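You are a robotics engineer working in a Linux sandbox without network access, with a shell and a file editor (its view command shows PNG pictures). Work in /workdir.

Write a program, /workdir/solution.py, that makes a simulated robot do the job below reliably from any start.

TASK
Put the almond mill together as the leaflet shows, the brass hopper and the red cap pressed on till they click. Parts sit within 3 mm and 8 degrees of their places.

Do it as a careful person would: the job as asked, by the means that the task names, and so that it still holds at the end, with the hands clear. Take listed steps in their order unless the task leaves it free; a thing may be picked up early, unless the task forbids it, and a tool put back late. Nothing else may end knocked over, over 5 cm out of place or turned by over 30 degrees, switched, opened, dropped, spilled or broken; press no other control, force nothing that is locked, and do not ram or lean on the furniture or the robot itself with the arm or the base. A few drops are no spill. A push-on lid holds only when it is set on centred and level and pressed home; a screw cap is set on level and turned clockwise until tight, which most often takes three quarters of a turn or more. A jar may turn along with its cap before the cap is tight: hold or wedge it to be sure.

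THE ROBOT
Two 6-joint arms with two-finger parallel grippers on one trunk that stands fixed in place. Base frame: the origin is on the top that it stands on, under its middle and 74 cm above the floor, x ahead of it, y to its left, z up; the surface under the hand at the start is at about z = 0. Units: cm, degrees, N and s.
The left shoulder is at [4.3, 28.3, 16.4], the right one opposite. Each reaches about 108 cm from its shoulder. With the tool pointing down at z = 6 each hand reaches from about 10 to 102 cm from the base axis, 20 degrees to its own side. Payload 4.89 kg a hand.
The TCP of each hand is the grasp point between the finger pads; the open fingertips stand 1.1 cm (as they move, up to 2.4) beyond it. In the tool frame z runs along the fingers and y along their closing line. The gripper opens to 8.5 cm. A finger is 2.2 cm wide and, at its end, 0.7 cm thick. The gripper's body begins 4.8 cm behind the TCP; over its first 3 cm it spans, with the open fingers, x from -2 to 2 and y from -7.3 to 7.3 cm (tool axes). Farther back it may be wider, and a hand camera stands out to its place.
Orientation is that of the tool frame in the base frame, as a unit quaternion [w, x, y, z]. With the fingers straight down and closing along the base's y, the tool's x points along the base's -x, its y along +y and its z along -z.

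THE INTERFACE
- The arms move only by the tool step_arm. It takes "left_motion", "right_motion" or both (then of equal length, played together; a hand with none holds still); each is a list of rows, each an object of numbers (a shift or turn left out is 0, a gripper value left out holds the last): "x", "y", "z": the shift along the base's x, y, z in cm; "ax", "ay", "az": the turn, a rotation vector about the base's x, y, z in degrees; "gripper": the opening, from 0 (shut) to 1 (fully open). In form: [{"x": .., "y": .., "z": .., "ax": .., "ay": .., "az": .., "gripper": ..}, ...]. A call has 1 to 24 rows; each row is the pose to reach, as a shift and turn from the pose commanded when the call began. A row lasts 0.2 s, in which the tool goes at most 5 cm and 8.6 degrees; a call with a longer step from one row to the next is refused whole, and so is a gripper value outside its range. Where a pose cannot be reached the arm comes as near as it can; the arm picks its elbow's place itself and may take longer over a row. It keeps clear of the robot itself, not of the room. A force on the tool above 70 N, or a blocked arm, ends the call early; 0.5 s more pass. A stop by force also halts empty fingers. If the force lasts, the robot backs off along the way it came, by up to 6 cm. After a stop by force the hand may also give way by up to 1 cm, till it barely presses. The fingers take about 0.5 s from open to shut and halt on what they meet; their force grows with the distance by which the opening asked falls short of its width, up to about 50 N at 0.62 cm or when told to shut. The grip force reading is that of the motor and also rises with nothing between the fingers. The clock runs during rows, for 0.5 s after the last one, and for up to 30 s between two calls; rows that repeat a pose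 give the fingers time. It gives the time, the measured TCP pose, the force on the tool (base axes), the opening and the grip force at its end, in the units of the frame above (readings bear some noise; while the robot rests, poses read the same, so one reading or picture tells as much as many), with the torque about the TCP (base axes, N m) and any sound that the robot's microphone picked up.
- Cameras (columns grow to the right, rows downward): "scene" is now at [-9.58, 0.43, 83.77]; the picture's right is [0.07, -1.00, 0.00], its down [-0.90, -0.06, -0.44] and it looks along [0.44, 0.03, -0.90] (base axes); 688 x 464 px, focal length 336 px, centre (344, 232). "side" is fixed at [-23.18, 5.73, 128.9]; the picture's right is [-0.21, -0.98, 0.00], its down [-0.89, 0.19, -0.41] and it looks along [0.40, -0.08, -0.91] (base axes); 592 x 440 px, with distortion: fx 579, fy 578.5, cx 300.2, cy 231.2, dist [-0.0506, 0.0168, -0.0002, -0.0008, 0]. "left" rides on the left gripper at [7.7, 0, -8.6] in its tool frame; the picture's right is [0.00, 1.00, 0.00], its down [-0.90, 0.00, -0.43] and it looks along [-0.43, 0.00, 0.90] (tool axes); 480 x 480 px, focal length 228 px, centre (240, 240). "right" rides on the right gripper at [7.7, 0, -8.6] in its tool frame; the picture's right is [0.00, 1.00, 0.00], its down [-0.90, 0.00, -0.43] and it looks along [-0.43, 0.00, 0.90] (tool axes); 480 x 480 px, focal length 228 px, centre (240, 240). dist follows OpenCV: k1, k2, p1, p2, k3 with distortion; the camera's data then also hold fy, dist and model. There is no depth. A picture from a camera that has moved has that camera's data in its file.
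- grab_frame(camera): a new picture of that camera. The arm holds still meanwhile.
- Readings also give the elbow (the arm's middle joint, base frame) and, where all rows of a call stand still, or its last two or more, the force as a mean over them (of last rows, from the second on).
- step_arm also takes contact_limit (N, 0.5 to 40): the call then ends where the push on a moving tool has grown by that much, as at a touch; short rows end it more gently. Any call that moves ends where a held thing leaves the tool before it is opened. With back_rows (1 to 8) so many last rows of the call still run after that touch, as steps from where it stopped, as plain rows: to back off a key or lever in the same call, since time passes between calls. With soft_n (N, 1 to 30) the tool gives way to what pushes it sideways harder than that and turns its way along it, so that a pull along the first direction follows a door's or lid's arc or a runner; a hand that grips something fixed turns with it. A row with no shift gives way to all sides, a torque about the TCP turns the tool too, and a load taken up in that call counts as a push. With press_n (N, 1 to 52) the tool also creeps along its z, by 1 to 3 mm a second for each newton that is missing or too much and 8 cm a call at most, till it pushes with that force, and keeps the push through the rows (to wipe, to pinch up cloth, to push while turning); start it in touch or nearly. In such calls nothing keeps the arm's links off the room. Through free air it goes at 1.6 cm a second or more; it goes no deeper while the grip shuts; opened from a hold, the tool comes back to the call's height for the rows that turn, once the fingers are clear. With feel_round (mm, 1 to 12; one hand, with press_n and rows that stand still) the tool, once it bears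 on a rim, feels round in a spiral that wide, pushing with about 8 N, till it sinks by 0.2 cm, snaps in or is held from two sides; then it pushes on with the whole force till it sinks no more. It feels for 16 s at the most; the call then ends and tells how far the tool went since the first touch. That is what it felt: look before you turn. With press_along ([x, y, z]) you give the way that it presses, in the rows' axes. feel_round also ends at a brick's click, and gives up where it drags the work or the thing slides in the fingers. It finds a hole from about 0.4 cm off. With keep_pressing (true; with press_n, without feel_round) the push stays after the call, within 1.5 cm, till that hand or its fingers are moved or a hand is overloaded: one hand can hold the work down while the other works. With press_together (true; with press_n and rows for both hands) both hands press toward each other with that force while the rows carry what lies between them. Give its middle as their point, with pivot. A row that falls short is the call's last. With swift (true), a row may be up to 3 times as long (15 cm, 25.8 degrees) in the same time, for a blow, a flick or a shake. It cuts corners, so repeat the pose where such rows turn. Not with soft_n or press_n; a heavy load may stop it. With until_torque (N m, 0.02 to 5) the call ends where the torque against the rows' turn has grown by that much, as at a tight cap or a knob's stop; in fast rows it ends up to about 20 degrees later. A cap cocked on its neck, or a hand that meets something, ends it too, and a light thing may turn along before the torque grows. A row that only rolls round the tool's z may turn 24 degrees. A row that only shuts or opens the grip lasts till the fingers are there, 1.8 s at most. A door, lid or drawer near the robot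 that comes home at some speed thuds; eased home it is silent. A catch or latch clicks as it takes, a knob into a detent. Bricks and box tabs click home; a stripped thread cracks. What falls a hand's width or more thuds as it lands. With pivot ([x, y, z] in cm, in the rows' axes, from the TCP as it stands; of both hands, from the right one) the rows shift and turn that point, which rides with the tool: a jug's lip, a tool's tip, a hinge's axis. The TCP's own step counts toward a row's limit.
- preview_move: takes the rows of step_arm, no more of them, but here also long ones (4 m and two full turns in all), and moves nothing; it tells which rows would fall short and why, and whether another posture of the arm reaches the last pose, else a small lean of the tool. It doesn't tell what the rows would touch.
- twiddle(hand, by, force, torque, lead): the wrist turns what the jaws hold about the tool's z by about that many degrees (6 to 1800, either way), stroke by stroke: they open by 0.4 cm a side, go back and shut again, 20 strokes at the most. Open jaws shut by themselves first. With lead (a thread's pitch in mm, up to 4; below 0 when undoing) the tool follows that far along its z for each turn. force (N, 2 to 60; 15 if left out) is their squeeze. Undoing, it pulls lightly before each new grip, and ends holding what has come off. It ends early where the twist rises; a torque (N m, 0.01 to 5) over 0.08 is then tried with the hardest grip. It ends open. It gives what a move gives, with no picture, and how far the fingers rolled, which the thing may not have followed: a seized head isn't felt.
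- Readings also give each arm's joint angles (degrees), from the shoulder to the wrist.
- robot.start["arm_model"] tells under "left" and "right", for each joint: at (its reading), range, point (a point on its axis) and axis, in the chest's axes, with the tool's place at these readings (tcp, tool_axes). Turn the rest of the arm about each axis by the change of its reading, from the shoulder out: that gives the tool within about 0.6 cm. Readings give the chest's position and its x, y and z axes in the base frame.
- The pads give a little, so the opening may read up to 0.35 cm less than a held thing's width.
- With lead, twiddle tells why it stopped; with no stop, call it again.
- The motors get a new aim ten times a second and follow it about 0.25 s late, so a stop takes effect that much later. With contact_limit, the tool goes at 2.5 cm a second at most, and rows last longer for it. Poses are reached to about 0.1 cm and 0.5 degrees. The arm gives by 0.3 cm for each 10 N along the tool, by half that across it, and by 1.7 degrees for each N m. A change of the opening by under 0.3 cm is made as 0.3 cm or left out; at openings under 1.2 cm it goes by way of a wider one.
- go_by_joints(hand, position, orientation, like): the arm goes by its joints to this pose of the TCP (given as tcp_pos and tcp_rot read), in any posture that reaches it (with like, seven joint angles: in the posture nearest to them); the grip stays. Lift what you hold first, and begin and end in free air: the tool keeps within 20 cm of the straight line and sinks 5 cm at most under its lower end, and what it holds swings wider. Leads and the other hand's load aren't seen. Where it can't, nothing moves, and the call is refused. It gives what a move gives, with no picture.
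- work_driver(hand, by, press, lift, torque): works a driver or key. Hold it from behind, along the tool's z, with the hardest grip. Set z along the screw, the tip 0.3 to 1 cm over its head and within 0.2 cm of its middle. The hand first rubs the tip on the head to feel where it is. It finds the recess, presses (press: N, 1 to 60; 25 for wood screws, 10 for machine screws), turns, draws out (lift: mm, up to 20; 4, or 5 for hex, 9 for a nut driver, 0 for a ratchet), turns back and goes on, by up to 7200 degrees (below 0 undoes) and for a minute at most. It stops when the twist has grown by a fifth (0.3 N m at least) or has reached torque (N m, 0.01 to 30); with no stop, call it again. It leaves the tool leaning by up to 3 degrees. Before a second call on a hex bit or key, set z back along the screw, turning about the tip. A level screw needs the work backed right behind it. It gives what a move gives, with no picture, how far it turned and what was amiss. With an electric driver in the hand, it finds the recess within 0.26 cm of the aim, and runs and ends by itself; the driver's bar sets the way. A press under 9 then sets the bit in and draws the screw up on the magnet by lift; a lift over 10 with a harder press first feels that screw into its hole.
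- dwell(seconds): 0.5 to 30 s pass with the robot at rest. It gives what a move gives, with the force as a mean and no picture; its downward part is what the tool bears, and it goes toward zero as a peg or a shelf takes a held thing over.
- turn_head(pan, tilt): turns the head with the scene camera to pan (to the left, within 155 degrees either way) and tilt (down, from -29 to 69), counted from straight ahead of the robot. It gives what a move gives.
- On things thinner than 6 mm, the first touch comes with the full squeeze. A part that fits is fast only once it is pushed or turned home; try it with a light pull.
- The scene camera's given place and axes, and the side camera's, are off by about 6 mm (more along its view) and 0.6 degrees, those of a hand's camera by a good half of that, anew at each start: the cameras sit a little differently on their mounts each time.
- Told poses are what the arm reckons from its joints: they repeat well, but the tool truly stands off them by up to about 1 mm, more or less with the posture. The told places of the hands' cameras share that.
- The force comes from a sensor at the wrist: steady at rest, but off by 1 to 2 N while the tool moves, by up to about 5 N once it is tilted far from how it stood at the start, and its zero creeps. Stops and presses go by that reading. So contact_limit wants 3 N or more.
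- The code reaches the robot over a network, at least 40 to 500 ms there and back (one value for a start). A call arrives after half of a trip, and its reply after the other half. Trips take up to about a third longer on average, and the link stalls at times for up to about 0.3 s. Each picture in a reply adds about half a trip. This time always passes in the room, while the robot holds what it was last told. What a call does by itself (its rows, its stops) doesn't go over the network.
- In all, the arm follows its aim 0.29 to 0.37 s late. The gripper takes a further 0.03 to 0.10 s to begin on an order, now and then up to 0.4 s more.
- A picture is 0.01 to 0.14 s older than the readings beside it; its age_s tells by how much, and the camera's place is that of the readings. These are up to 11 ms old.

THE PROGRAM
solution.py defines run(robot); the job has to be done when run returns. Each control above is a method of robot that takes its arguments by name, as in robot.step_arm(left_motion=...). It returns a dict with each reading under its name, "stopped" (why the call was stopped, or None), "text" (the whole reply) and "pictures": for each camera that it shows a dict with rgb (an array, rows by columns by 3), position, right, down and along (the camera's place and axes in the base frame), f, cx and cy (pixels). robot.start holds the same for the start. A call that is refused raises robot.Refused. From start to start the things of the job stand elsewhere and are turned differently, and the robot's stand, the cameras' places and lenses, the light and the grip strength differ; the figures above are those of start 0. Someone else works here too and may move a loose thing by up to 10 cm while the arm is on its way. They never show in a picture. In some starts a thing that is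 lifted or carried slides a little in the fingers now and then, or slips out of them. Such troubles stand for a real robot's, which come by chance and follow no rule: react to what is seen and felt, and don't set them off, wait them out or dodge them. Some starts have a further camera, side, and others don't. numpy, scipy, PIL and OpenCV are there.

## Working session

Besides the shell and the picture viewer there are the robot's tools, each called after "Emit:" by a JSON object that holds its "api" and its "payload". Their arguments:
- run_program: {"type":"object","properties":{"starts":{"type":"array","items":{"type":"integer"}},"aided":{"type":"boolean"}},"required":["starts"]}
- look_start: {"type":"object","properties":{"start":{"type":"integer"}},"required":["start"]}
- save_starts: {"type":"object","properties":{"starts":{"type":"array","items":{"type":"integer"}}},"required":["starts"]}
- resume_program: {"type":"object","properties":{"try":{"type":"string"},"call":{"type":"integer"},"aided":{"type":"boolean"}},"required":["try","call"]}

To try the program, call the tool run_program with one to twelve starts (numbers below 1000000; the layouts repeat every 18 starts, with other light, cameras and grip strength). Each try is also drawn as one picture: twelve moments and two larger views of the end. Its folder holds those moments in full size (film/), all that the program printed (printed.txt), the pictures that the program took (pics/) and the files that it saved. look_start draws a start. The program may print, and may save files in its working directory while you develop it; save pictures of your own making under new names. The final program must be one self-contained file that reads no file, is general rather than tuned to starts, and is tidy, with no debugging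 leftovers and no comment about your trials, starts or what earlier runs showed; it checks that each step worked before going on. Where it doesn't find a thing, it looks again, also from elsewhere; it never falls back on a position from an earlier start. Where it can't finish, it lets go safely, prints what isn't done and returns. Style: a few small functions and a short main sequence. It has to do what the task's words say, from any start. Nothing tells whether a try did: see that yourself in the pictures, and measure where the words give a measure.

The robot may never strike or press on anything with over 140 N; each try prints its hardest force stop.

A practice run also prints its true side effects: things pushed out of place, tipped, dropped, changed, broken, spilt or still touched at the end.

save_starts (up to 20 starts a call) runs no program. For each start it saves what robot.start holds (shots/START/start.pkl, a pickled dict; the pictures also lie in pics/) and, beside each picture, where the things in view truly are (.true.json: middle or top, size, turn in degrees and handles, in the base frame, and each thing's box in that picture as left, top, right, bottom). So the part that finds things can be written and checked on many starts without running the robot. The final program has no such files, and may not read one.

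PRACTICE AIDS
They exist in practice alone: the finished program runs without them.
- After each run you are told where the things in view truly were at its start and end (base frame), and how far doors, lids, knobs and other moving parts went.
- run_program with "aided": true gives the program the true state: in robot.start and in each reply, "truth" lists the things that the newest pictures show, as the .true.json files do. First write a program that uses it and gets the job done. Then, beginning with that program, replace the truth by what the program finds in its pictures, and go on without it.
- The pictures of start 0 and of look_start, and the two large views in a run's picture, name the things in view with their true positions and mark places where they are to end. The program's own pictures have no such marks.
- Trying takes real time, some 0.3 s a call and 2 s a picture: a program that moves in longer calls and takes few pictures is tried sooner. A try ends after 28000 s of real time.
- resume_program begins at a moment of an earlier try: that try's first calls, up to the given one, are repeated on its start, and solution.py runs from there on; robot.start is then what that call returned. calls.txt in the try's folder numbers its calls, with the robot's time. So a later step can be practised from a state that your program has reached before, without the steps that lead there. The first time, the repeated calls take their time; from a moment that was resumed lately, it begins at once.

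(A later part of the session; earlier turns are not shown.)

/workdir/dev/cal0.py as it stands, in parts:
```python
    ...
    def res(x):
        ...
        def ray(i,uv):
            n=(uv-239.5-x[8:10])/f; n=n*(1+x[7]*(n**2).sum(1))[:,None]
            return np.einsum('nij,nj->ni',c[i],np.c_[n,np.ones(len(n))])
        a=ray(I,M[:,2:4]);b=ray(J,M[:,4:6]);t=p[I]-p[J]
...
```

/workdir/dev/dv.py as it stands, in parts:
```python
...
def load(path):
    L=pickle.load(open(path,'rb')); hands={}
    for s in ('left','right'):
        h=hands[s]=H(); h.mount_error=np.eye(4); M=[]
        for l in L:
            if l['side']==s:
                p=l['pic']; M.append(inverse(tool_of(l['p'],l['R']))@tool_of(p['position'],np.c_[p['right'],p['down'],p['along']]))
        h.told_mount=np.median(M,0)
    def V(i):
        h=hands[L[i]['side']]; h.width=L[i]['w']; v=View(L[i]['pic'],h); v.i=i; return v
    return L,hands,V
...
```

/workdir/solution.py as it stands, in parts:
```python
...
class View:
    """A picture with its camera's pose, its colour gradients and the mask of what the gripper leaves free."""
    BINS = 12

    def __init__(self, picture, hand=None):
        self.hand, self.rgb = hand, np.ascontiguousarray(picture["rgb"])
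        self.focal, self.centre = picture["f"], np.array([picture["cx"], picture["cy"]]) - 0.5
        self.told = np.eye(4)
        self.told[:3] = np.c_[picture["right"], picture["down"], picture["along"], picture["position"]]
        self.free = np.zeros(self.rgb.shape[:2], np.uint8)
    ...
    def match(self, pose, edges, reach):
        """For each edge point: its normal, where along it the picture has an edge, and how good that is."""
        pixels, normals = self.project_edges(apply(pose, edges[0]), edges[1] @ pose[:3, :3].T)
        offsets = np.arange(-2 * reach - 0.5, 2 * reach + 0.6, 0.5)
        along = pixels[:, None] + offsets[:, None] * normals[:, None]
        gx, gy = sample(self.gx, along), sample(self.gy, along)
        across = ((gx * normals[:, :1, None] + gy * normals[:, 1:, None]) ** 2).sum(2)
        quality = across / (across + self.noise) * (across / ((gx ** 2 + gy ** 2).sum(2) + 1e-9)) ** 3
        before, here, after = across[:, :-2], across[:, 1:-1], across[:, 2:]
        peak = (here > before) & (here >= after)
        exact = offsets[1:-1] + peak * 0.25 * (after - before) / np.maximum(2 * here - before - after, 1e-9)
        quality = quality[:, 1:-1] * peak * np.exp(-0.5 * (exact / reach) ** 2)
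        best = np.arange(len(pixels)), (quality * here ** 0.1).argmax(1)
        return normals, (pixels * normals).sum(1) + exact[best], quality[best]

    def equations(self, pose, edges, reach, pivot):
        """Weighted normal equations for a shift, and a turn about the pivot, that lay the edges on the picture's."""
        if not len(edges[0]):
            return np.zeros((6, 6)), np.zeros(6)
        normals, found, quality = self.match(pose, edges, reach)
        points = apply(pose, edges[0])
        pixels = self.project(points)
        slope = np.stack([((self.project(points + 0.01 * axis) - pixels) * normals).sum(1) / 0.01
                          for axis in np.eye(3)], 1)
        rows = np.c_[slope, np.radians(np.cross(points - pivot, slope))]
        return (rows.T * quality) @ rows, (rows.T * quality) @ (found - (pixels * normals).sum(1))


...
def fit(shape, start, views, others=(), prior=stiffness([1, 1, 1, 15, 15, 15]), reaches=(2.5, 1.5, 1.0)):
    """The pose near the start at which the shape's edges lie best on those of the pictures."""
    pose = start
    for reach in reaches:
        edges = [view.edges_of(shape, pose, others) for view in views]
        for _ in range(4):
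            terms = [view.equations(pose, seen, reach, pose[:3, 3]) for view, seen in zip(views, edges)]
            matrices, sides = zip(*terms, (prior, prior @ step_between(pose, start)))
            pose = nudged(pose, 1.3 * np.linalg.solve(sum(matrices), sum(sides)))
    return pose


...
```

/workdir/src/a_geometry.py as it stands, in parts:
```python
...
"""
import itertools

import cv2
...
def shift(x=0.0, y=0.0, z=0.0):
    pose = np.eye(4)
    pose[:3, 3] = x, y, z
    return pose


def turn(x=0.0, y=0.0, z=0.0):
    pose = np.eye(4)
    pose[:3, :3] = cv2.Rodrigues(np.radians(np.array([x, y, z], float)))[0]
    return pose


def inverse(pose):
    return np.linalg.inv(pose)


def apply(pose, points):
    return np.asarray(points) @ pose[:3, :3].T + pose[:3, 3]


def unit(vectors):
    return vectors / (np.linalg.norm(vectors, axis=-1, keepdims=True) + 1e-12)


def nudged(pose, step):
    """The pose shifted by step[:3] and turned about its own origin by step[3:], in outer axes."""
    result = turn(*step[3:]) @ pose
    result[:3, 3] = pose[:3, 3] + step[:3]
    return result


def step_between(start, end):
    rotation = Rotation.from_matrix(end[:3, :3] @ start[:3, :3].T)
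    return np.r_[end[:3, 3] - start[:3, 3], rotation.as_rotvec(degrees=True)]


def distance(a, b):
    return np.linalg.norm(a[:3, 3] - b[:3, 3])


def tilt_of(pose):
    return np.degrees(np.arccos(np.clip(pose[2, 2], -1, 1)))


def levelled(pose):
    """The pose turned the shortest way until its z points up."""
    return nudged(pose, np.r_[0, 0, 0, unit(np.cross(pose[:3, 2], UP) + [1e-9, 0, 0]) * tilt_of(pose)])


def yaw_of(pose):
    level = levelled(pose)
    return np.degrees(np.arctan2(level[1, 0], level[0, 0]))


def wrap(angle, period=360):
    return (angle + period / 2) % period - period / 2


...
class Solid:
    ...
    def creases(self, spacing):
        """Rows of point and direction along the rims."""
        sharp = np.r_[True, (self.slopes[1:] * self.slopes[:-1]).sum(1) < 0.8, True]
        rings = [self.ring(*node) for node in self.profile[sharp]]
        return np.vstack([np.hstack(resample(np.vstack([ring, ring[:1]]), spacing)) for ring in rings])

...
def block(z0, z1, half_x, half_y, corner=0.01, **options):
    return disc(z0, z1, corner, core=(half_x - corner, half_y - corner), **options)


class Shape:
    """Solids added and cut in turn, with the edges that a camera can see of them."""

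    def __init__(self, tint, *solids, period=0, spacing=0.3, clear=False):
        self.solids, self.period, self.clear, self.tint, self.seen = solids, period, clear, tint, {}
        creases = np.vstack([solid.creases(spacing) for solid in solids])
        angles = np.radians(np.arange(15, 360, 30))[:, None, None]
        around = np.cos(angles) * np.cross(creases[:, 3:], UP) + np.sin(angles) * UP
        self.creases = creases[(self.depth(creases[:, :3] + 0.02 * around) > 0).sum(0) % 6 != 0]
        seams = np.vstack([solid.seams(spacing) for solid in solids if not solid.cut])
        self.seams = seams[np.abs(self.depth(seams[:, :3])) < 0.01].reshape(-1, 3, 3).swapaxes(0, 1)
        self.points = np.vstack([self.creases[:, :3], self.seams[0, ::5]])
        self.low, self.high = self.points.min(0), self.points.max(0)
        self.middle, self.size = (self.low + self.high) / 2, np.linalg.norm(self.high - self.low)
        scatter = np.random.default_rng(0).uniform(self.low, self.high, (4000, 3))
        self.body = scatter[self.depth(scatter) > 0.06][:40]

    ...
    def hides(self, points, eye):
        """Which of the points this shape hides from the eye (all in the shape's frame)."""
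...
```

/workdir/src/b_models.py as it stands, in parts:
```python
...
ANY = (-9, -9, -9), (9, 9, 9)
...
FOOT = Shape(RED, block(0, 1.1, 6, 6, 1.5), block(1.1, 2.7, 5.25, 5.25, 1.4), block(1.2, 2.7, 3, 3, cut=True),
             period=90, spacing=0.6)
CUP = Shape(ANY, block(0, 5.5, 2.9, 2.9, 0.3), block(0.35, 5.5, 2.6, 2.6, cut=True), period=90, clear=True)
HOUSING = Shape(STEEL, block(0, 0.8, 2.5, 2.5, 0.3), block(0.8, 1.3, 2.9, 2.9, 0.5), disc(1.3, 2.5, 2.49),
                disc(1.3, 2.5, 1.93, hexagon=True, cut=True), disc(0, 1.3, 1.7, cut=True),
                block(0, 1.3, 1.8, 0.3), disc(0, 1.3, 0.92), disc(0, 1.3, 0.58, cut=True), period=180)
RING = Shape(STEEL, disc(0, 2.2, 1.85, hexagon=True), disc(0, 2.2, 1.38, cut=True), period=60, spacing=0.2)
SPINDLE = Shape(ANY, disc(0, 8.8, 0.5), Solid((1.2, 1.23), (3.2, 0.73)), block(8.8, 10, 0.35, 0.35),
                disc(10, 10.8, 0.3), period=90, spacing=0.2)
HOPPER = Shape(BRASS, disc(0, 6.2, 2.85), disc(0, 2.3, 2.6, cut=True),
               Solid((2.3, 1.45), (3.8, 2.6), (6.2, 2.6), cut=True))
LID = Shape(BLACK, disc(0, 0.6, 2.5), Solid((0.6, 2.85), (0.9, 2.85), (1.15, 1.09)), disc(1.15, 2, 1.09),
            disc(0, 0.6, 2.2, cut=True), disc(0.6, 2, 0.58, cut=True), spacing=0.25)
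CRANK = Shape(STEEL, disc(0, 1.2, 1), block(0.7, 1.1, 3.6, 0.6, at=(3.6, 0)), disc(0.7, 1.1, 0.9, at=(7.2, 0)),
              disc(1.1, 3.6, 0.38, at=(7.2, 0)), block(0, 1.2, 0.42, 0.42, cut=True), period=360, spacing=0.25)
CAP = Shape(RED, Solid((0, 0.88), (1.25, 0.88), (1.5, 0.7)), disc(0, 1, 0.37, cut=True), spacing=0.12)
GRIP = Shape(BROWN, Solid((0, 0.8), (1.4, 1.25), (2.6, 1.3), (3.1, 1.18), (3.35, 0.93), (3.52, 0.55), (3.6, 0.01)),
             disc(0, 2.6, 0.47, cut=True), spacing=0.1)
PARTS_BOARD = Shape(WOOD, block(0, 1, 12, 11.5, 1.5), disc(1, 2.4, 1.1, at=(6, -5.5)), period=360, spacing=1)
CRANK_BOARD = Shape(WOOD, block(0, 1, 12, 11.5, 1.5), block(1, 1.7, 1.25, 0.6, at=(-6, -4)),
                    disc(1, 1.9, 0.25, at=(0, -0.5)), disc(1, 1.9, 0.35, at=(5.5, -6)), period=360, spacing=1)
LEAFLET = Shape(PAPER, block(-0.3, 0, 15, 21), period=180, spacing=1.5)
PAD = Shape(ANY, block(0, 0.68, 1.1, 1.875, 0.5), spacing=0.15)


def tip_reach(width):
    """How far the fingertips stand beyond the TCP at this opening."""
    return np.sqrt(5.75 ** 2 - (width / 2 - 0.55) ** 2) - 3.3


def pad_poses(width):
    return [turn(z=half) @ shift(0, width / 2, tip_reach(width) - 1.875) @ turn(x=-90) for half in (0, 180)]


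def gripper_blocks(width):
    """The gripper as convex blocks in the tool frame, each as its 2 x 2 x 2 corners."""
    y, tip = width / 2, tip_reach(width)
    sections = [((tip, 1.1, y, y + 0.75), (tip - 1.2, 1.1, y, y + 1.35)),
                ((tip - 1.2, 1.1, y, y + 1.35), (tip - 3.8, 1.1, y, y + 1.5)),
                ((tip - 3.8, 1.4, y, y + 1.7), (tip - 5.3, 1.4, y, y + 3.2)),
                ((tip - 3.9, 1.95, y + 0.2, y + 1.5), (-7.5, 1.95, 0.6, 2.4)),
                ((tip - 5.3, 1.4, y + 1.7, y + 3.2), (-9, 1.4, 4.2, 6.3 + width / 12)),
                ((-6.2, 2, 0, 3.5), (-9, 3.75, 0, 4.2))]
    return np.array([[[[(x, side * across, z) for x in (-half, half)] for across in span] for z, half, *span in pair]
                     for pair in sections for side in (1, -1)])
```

```bash
cd /workdir && cat > src/c_vision.py <<'E'
from b_models import *  # DEV


# ---------------------------------------------------------------- pictures

def camera_pose(picture):
    return np.vstack([np.c_[picture["right"], picture["down"], picture["along"], picture["position"]], [0, 0, 0, 1]])


def sample(image, pixels):
    pixels = pixels.astype(np.float32)
    return cv2.remap(image, pixels[..., 0], pixels[..., 1], cv2.INTER_CUBIC)


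def slid_means(maps, layers, pixels, slides):
    """The mean of the maps over each row of pixels, for each slide of the whole row."""
    first, span = slides.min(0), np.ptp(slides, axis=0) + 1
    padded = np.pad(maps, [(0, 0), (span[1],) * 2, (span[0],) * 2])
    windows = np.lib.stride_tricks.sliding_window_view(padded, span[::-1], axis=(1, 2))
    corners = np.rint(pixels + first + span).astype(int).clip(0, np.array(windows.shape[2:0:-1]) - 1)
    sums = np.array([windows[layer, row[:, 1], row[:, 0]].sum(0, dtype=np.int16)
                     for layer, row in zip(np.broadcast_to(layers, pixels.shape[:2]), corners)])
    return sums[:, slides[:, 1] - first[1], slides[:, 0] - first[0]] / pixels.shape[1]


class View:
    """A picture with its camera's pose, its colour gradients and the mask of what the gripper leaves free."""
    BINS = 12

    def __init__(self, picture, hand):
        rgb = np.ascontiguousarray(picture["rgb"])
        self.rgb = rgb  # DEV
        self.focal, self.centre = picture["f"], np.array([picture["cx"], picture["cy"]]) - 0.5
        self.tool = camera_pose(picture) @ inverse(hand.told_mount)
        self.place(hand.mount)
        self.free, self.maps = np.pad(np.ones(np.subtract(rgb.shape[:2], 12), np.uint8), 6), {}
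        for corners in gripper_blocks(hand.width):
            self.blot(self.free, apply(self.tool, corners.reshape(-1, 3)))
        lab = cv2.cvtColor(rgb.astype(np.float32) / 255, cv2.COLOR_RGB2Lab) * np.float32([1, 1.4, 1.4])
        lab = cv2.GaussianBlur(lab, (0, 0), 0.6)
        self.gx, self.gy = (cv2.Sobel(lab, -1, *order, scale=0.125) for order in ((1, 0), (0, 1)))
        self.noise = 0.05 + 2 * float(np.median((self.gx ** 2 + self.gy ** 2)[::3, ::3].sum(2)))
        red, green, blue = cv2.split(np.log(cv2.GaussianBlur(rgb, (0, 0), 1) + np.float32(3)))
        tints = np.dstack([red - green, green - blue, green])
        self.tints = tints - np.median(tints[self.free == 0], 0)

    def place(self, mount):
        self.mount, self.to_camera, self.eye = mount, inverse(self.tool @ mount), (self.tool @ mount)[:3, 3]

    def in_tool_frame(self):
        view = copy.copy(self)
        view.tool = np.eye(4)
        view.place(self.mount)
        return view

    def past(self, shape, hold):
        """The same view with the held shape masked out."""
        view = copy.copy(self)
        view.free, view.maps = self.free.copy(), {}
        view.blot(view.free, apply(self.tool @ hold, shape.points))
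        return view

    def project(self, points):
        local = apply(self.to_camera, points)
        return local[..., :2] / np.maximum(local[..., 2:], 0.3) * self.focal + self.centre

    def project_edges(self, points, directions):
        pixels = self.project(points)
        return pixels, unit(self.project(points + 0.05 * directions) - pixels)[..., ::-1] * [-1, 1]

    def bins(self, normals):
        return np.rint(np.arctan2(normals[..., 1], normals[..., 0]) * self.BINS / np.pi).astype(int) % self.BINS

    def cells(self, points):
        columns, rows = np.rint(self.project(points)).astype(int).T
        return rows.clip(0, self.free.shape[0] - 1), columns.clip(0, self.free.shape[1] - 1)

    def blot(self, mask, points):
        outline = cv2.convexHull(np.rint(self.project(points)).astype(np.int32))
        cv2.polylines(cv2.fillConvexPoly(mask, outline, 0), [outline], True, 0, 4)

    def tinted(self, shape):
        return cv2.inRange(self.tints, *np.float64(shape.tint)) // 255

    def sees(self, points, others=()):
        seen = self.free[self.cells(points)] > 0
        for shape, pose in others:
            local = inverse(pose)
            seen &= ~shape.hides(apply(local, points), apply(local, self.eye))
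        return seen

    def edges_of(self, shape, pose, others=()):
        points, directions = shape.edges(apply(inverse(pose), self.eye))
        seen = np.flatnonzero(self.sees(apply(pose, points), others))
        apart = np.unique(self.project(apply(pose, points[seen])) // 1.5 @ [1, 1000], return_index=True)[1]
        return points[seen[apart]], directions[seen[apart]]

    def edge_maps(self, tolerance):
        """For each edge direction, how much more such an edge shows near each pixel than in its surroundings."""
        if tolerance not in self.maps:
            rows, columns = np.mgrid[-3:4, -3:4]
            strength, layers = (self.gx ** 2 + self.gy ** 2).sum(2), []
            spread = cv2.getStructuringElement(cv2.MORPH_ELLIPSE, (2 * tolerance + 1,) * 2)
            for angle in np.arange(self.BINS) * np.pi / self.BINS:
                cos, sin = float(np.cos(angle)), float(np.sin(angle))
                line = np.exp(-4 * (columns * cos + rows * sin) ** 2 - (rows ** 2 + columns ** 2) / 6)
                across = (cv2.filter2D(self.gx * cos + self.gy * sin, -1, line / line.sum()) ** 2).sum(2)
                purity = across / (cv2.filter2D(strength, -1, line / line.sum()) + 1e-6)
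                quality = cv2.dilate(across / (across + self.noise) * purity ** 4 * self.free, spread)
                layers.append(cv2.GaussianBlur(quality, (0, 0), 0.7 * tolerance) - 0.8 * cv2.blur(quality, (41, 41)))
            self.maps[tolerance] = (np.array(layers) * 100).astype(np.int8)
        return self.maps[tolerance]

    def clues(self, shape, tolerance, others):
        """The edge maps and the map of the shape's tint, less what the other bodies account for."""
        maps, unexplained = self.edge_maps(tolerance).copy(), self.free.astype(np.int8)
        for other, pose in others:
            if other in BOARDS:
                points, directions = apply(pose, other.creases[:, :3]), other.creases[:, 3:] @ pose[:3, :3].T
                ends = np.stack([self.project(points + run * directions) for run in (-0.5, 0.5)], 1).astype(np.int32)
                bins = self.bins(self.project_edges(points, directions)[1])
                for index, layer in enumerate(maps):
                    cv2.polylines(layer, list(ends[np.abs(wrap(bins - index, self.BINS)) <= 1]), False, 0, 7)
            else:
                self.blot(unexplained, apply(pose, other.points))
        return maps * unexplained, self.tinted(shape)[None] * unexplained

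    def rate(self, shape, poses, offsets, clues):
        """How well the clues show the shape at each of the poses, shifted by each of the small offsets."""
        rotations, origins = poses[:, :3, :3].swapaxes(1, 2), poses[:, None, :3, 3]
        sketches = shape.sketches(np.einsum("nij,nj->ni", rotations, self.eye - origins[:, 0]))
        pixels, normals = self.project_edges(sketches[..., :3] @ rotations + origins, sketches[..., 3:] @ rotations)
        middle = apply(poses[0], shape.middle)
        slides = np.rint(self.project(middle + offsets) - self.project(middle)).astype(int).clip(-70, 70)
        return (slid_means(clues[0], self.bins(normals), pixels, slides) / 100
                + 0.3 * slid_means(clues[1], 0, self.project(shape.body @ rotations + origins), slides))

    def match(self, pose, edges, reach):
        """For each edge point: its normal, where along it the picture has an edge, and how good that is."""
        pixels, normals = self.project_edges(apply(pose, edges[0]), edges[1] @ pose[:3, :3].T)
        offsets = np.arange(-2 * reach - 0.5, 2 * reach + 0.6, 0.5)
        along = pixels[:, None] + offsets[:, None] * normals[:, None]
        gx, gy = sample(self.gx, along), sample(self.gy, along)
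        across = ((gx * normals[:, :1, None] + gy * normals[:, 1:, None]) ** 2).sum(2)
        quality = across / (across + self.noise) * (across / ((gx ** 2 + gy ** 2).sum(2) + 1e-9)) ** 3
        before, here, after = across[:, :-2], across[:, 1:-1], across[:, 2:]
        peak = (here > before) & (here >= after)
        exact = offsets[1:-1] + peak * 0.25 * (after - before) / np.maximum(2 * here - before - after, 1e-9)
        quality = quality[:, 1:-1] * peak * np.exp(-0.5 * (exact / reach) ** 2)
        best = np.arange(len(pixels)), (quality * here ** 0.1).argmax(1)
        return normals, exact[best], quality[best]

    def equations(self, pose, edges, reach, pivot):
        """Weighted normal equations for a shift, and a turn about the pivot, that lay the edges on the picture's."""
        if not len(edges[0]):
            return np.zeros((6, 6)), np.zeros(6)
        normals, misses, quality = self.match(pose, edges, reach)
        points = apply(pose, edges[0])
        pixels = self.project(points)
        slope = np.stack([((self.project(points + 0.01 * axis) - pixels) * normals).sum(1) / 0.01
                          for axis in np.eye(3)], 1)
        rows = np.c_[slope, np.radians(np.cross(points - pivot, slope))]
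        return (rows.T * quality) @ rows, (rows.T * quality) @ misses


# ---------------------------------------------------------------- fitting models to pictures

def qualities(shape, pose, views, others=()):
    """How well the pictures bear out each visible edge point of the shape, from 0 to 1."""
    found = [np.zeros(6)]
    for view in views:
        edges = view.edges_of(shape, pose, others)
        if len(edges[0]):
            found.append(view.match(pose, edges, 1.0)[2])
    return np.concatenate(found)


def support(shape, pose, views, others=()):
    return qualities(shape, pose, views, others).mean()


def evidence(shape, pose, views, others=()):
    return (qualities(shape, pose, views, others) - (0.1 if shape.clear else 0.3)).sum()


def shows(shape, pose, views, others=()):
    """Whether the pictures show the shape's edges and tint at this pose."""
    body = apply(pose, shape.body)
    tints = np.concatenate([[0]] + [view.tinted(shape)[view.cells(body[view.sees(body, others)])] for view in views])
    return (shape.tint is ANY or tints.mean() > 0.3) and support(shape, pose, views, others) > shape.least_support


def stiffness(*slack):
    """The weight of a prior pose that may be off by these shifts and turns."""
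    return np.diag(4 / np.square(slack, dtype=float))


LOOSE = stiffness(1, 1, 1, 20, 20, 20)
LEVEL = stiffness(1, 1, 0.1, 0.1, 0.1, 10)


def fit(shape, start, views, others=(), prior=LOOSE, reaches=(4, 2.5, 1.5, 1)):
    """The pose near the start at which the shape's edges lie best on those of the pictures."""
    pose = start
    for reach in reaches:
        edges = [view.edges_of(shape, pose, others) for view in views]
        for _ in range(4):
            terms = [view.equations(pose, seen, reach, pose[:3, 3]) for view, seen in zip(views, edges)]
            matrices, sides = zip(*terms, (prior, prior @ step_between(pose, start)))
            pose = nudged(pose, 1.3 * np.linalg.solve(sum(matrices), sum(sides)))
    return pose


def best_fit(shape, starts, views, others=(), prior=LOOSE):
    fits = [fit(shape, start, views, others, prior) for start in starts]
    return max(fits, key=lambda pose: evidence(shape, pose, views, others))


def orientations(shape, tilts, grain=100):
    """Orientations that cover the range of tilts, the finer the larger the shape is."""
    step, found = min(20.0, grain / shape.size), []
    for tilt in np.linspace(*tilts, round((tilts[1] - tilts[0]) / step) + 1):
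        for azimuth in np.linspace(0, 360, int(360 * np.sin(np.radians(tilt)) / step) + 1, endpoint=False):
            lean = turn(z=azimuth) @ turn(x=tilt) @ turn(z=-azimuth)
            found += [lean @ turn(z=yaw) for yaw in np.linspace(0, shape.period, int(shape.period / step) + 1, False)]
    return np.array(found)


def search(shape, views, others, rotations, spots, radius=3.0, tolerance=1, heights=(0, 0.5, 1)):
    """Rough poses of the shape within the radius of the spots and its lowest point at the heights, best first."""
    poses = rotations @ shift(*-shape.middle)
    poses[:, 2, 3] = -(poses[:, 2, :3] @ shape.points.T).min(1) + heights[0]
    grid = np.arange(-radius, radius + 0.1, 0.25)
    offsets = np.array(list(itertools.product(grid, grid, np.subtract(heights, heights[0]))))
    clues, found = {view: view.clues(shape, tolerance, others) for view in views}, []
    for x, y in spots:
        here = shift(x, y) @ poses
        middle = apply(here[0], shape.middle)
        seeing = [view for view in views if view.sees(middle + offsets[::37]).mean() > 0.7]
        seeing = sorted(seeing, key=lambda view: np.linalg.norm(view.eye - middle))[:4]
        if seeing:
            ratings = sum(view.rate(shape, here, offsets, clues[view]) for view in seeing) / (len(seeing) + 0.3)
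            for index in np.argsort(-ratings.max(1))[:max(2, 8 // len(spots))]:
                found.append((ratings[index].max(), shift(*offsets[ratings[index].argmax()]) @ here[index]))
    search.found = sorted(found, key=lambda pair: -pair[0])  # DEV
    return [pose for _, pose in sorted(found, key=lambda pair: -pair[0])]


def calibrate(hand, views, landmarks):
    """Find together how the hand's camera sits on its mount and where the flat-lying landmarks are."""
    size, flat = 6 + 6 * len(landmarks), stiffness(3, 3, 0.02, 0.05, 0.05, 5)
    starts, priors = [hand.told_mount, *landmarks.values()], [stiffness(*[0.5] * 6)] + [flat] * len(landmarks)
    poses = [hand.mount] + starts[1:]
    for reach in (8, 6, 4, 2.5, 1.5, 1, 1):
        edges = [(view, index, view.edges_of(shape, poses[index]))
                 for view in views for index, shape in enumerate(landmarks, 1)]
        for _ in range(3):
            matrix = block_diag(*priors)
            side = matrix @ np.concatenate([step_between(*pair) for pair in zip(poses, starts)])
            for view, index, seen in edges:
                link = np.eye(6, size, 6 * index)
                link[:3, 6 * index + 3:][:, :3] = np.radians(np.cross(np.eye(3), view.eye - poses[index][:3, 3])).T
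                link[:, :6] = -np.kron(np.eye(2), view.tool[:3, :3])
                terms = view.equations(poses[index], seen, reach, view.eye)
                matrix, side = matrix + link.T @ terms[0] @ link, side + link.T @ terms[1]
            poses = [nudged(*pair) for pair in zip(poses, np.linalg.solve(matrix, side).reshape(-1, 6))]
            for view in views:
                view.place(poses[0])
    hand.mount = poses[0]
    return dict(zip(landmarks, poses[1:]))
E
python3 - <<'E'
p='/workdir/src/a_geometry.py'; s=open(p).read()
s=s.replace("import itertools\n","import copy\nimport itertools\nfrom dataclasses import dataclass\n")
s=s.replace('''period=0, spacing=0.3, clear=False):
        self.solids, self.period, self.clear, self.tint, self.seen = solids, period, clear, tint, {}''','''period=0, spacing=0.3, clear=False):
        self.solids, self.period, self.clear, self.tint, self.seen = solids, period, clear, tint, {}
        self.least_support = 0.24 if clear else 0.4''')
s=s.replace('''def distance(a, b):''','''def raised(pose, height):
    return shift(z=height) @ pose


def distance(a, b):''')
s+='''

class Group:
    """Shapes at fixed poses to each other, fitted as one."""
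    clear = False

    def __init__(self, members):
        self.members = members

    def edges(self, eye):
        found = []
        for shape, pose in self.members:
            points, directions = shape.edges(apply(inverse(pose), eye))
            found.append(np.c_[apply(pose, points), directions @ pose[:3, :3].T])
        edges = np.vstack(found)
        for shape, pose in self.members:
            edges = edges[~shape.hides(apply(inverse(pose), edges[:, :3]), apply(inverse(pose), eye))]
        return edges[:, :3], edges[:, 3:]
'''
open(p,'w').write(s)
p='/workdir/src/b_models.py'; s=open(p).read()
s=s.replace("PAD = Shape(ANY, block(0, 0.68, 1.1, 1.875, 0.5), spacing=0.15)\n",'''BOARDS = PARTS_BOARD, CRANK_BOARD


@dataclass(eq=False)
class Part:
    name: str
    shape: Shape
    base: Shape  # what it sits on
    seat: np.ndarray  # its pose on the base
    key: int  # the step of the turns at which it fits there
    entry: float  # how far above the seat it can first touch the mill
    width: float  # between the fingers
    waist: float  # the height on it at which it is gripped
    bites: tuple  # how far the fingertips may reach past the waist, best first
    faces: int = 15  # the step of the turns at which the fingers can close on it
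    clicks: bool = False


PARTS = [
    Part("catch cup", CUP, FOOT, shift(z=1.2), 90, 1.5, 5.8, 4.5, (1.5, 0.8), faces=90),
    Part("burr housing", HOUSING, CUP, shift(z=4.7), 90, 0.8, 4.98, 1.95, (0.45, 0.1)),
    Part("ring burr", RING, HOUSING, shift(z=1.3), 60, 1.2, 3.7, 1.8, (0.42, 0.1), faces=60),
    Part("burr spindle", SPINDLE, HOUSING, shift(z=0.1), 90, 3.4, 1.0, 7.2, (1.5, 0.3, -0.1)),
    Part("hopper", HOPPER, HOUSING, shift(z=1.3), 15, 9.6, 5.7, 5.1, (1.5, 0.8), clicks=True),
    Part("hopper lid", LID, HOPPER, shift(z=5.6), 15, 4.0, 2.18, 1.6, (0.36, 0.1)),
    Part("mill crank", CRANK, SPINDLE, shift(z=8.8), 90, 2.0, 2.0, 0.7, (0.45, 0.15)),
    Part("spindle cap", CAP, SPINDLE, shift(z=10), 15, 0.8, 1.76, 0.75, (0.45, 0.2, -0.1), clicks=True),
    Part("wooden grip", GRIP, CRANK, shift(7.2, 0, 1.1), 15, 2.5, 2.58, 2.2, (0.9, 0.4, 0)),
]
''')
a=s.index('def pad_poses'); b=s.index('def gripper_blocks'); s=s[:a]+s[b:]
s+='''

def gripper_balls(width):
    """Balls that cover the gripper, its wrist and its camera, as centres in the tool frame and radii."""
    weights = [np.linspace([1, 0], [0, 1], count) for count in (4, 3, 5)]
    points = np.einsum("ai,bj,ck,nijkd->nabcd", *weights, gripper_blocks(width), optimize=True).reshape(-1, 3)
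    margins = np.clip(0.1 * (tip_reach(width) - 3.5 - points[:, 2]), 0, 0.5)
    return (np.vstack([points, (0, 0, -11), (0, 0, -15), (0, 0, -20), (8, 0, -9.6), (5, 0, -12)]),
            np.r_[margins, 4.6, 5, 5, 2.8, 2.8])
'''
open(p,'w').write(s)
E
cat > src/e_hand.py <<'E'
from c_vision import *  # DEV


# ---------------------------------------------------------------- hands

FINGERS_DOWN = turn(y=180)
OPEN = 8.5


class Trouble(Exception):
    """A step did not work as planned."""


def tool_pose(position, yaw=0.0, pitch=0.0):
    return shift(*position) @ turn(z=yaw) @ turn(y=pitch) @ FINGERS_DOWN


def tool_path(start, end, fractions):
    """Tool poses on the straight way from start to end; the wrist never turns through its far side."""
    first, last = (np.r_[pose[:3, 3], step_between(levelled(pose), pose)[3:], yaw_of(pose)]
                   for pose in (start @ FINGERS_DOWN, end @ FINGERS_DOWN))
    blends = [first + (last - first) * fraction for fraction in fractions]
    return [shift(*blend[:3]) @ turn(*blend[3:6]) @ turn(z=blend[6]) @ FINGERS_DOWN for blend in blends]


def tool_steps(start, end, stride, swing):
    """The way from start to end in steps of at most stride (cm) and swing (degrees)."""
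    probes = tool_path(start, end, np.linspace(0, 1, 5))
    angle = 4 * max(np.linalg.norm(step_between(a, b)[3:]) for a, b in zip(probes, probes[1:]))
    count = int(max(distance(start, end) / stride, angle / swing)) + 1
    return tool_path(start, end, np.arange(1, count + 1) / count)


class Hand:
    """One arm with its gripper and camera, the part that it holds and that part's pose in the tool frame."""

    def __init__(self, robot, side):
        self.robot, self.side, self.sign = robot, side, 1 if side == "left" else -1
        self.read(robot.start)
        self.aim, self.part, self.hold = self.pose, None, None
        self.mount = self.told_mount = inverse(self.pose) @ camera_pose(robot.start["pictures"][side])
        self.base = np.array(robot.start["arm_model"][side]["point"][0])
        self.rest = tool_pose([36, 42 * self.sign, 32])

    def read(self, reply):
        self.pose = shift(*reply[f"{self.side}_tcp_pos"])
        self.pose[:3, :3] = Rotation.from_quat(np.roll(reply[f"{self.side}_tcp_rot"], -1)).as_matrix()
        self.width, self.force = reply[f"{self.side}_grip_width"], np.array(reply[f"{self.side}_wrist_force"])
        self.stopped, self.text = reply["stopped"] or "", reply["text"]

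    def rows(self, poses, opening=None):
        grip = {} if opening is None else {"gripper": float(np.clip(opening / OPEN, 0, 1))}
        rows = [dict(zip(("x", "y", "z", "ax", "ay", "az"), step_between(self.aim, pose).tolist()), **grip)
                for pose in poses]
        return {f"{self.side}_motion": rows}

    def play(self, poses, opening=None, **options):
        """Go through the poses. True if nothing stopped the arm."""
        for first in range(0, len(poses), 24):
            batch, start = poses[first:first + 24], self.aim
            self.read(self.robot.step_arm(**self.rows(batch, opening), **options))
            self.aim = batch[-1]
            astray = np.abs(step_between(self.aim, self.pose) / [1, 1, 1, 4, 4, 4]).max() > 0.7
            if "row's line" in self.stopped and distance(start, self.aim) > 0.05:
                way, gone = step_between(start, self.aim)[:3], step_between(start, self.pose)[:3]
                self.aim = tool_path(start, self.aim, [gone @ way / (way @ way)])[0]
            elif self.stopped or astray or "press_n" in options:
                self.aim = self.pose
            if self.part and (self.width < 0.25 or "left the tool" in self.stopped):
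                self.part = None
                raise Trouble("it slipped out of the fingers")
            if self.stopped or astray:
                return False
        return True

    def move(self, goal, opening=None, stride=3.5):
        """Go to the goal through free air, easing in at the end."""
        steps = [self.aim] + tool_steps(self.aim, goal, stride, 8)
        if not self.play(steps[1:-1] + tool_path(steps[-2], goal, [0.75, 1, 1]), opening):
            raise Trouble(f"the {self.side} arm fell short of its goal")

    def feel(self, goal, limit=4.0, stride=0.5):
        """Go slowly toward the goal until something is touched. True if the goal was reached."""
        return self.play(tool_steps(self.aim, goal, stride, 3), contact_limit=limit)

    def grip(self, opening):
        self.play([self.aim], opening)

    def view(self):
        return View(self.robot.grab_frame(camera=self.side)["pictures"][self.side], self)

    def strain(self, tool):
        """How awkward the tool's orientation is for this arm; infinite if it is out of the question."""
        tilt, yaw = tilt_of(tool @ FINGERS_DOWN), -self.sign * yaw_of(tool @ FINGERS_DOWN)
        return tilt / 40 + abs(yaw - 10) / 100 if tilt < 57 and -105 < yaw < 135 else np.inf

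    def reaches(self, goal):
        try:
            return "short" not in self.robot.preview_move(**self.rows(tool_steps(self.aim, goal, 40, 70)))["text"]
        except self.robot.Refused:
            return False

    def balls(self, tool, width):
        """Centres and radii of balls that cover the gripper and the wrist's links at this tool pose."""
        wrist = apply(tool, [0, 0, -24.2])
        x, y, _ = wrist - self.base
        heading = np.arctan2(y, x) + self.sign * np.arcsin(13.3 / max(np.hypot(x, y), 13.3))
        across = np.array([-np.sin(heading), np.cos(heading), 0])
        knuckle = wrist + 10 * unit(np.cross(across, tool[:3, 2]))
        centres, radii = gripper_balls(width)
        return (np.vstack([apply(tool, centres), wrist, knuckle, knuckle + 12.7 * self.sign * across]),
                np.r_[radii, 7, 7, 7])
E
```

```text
(no output)
```

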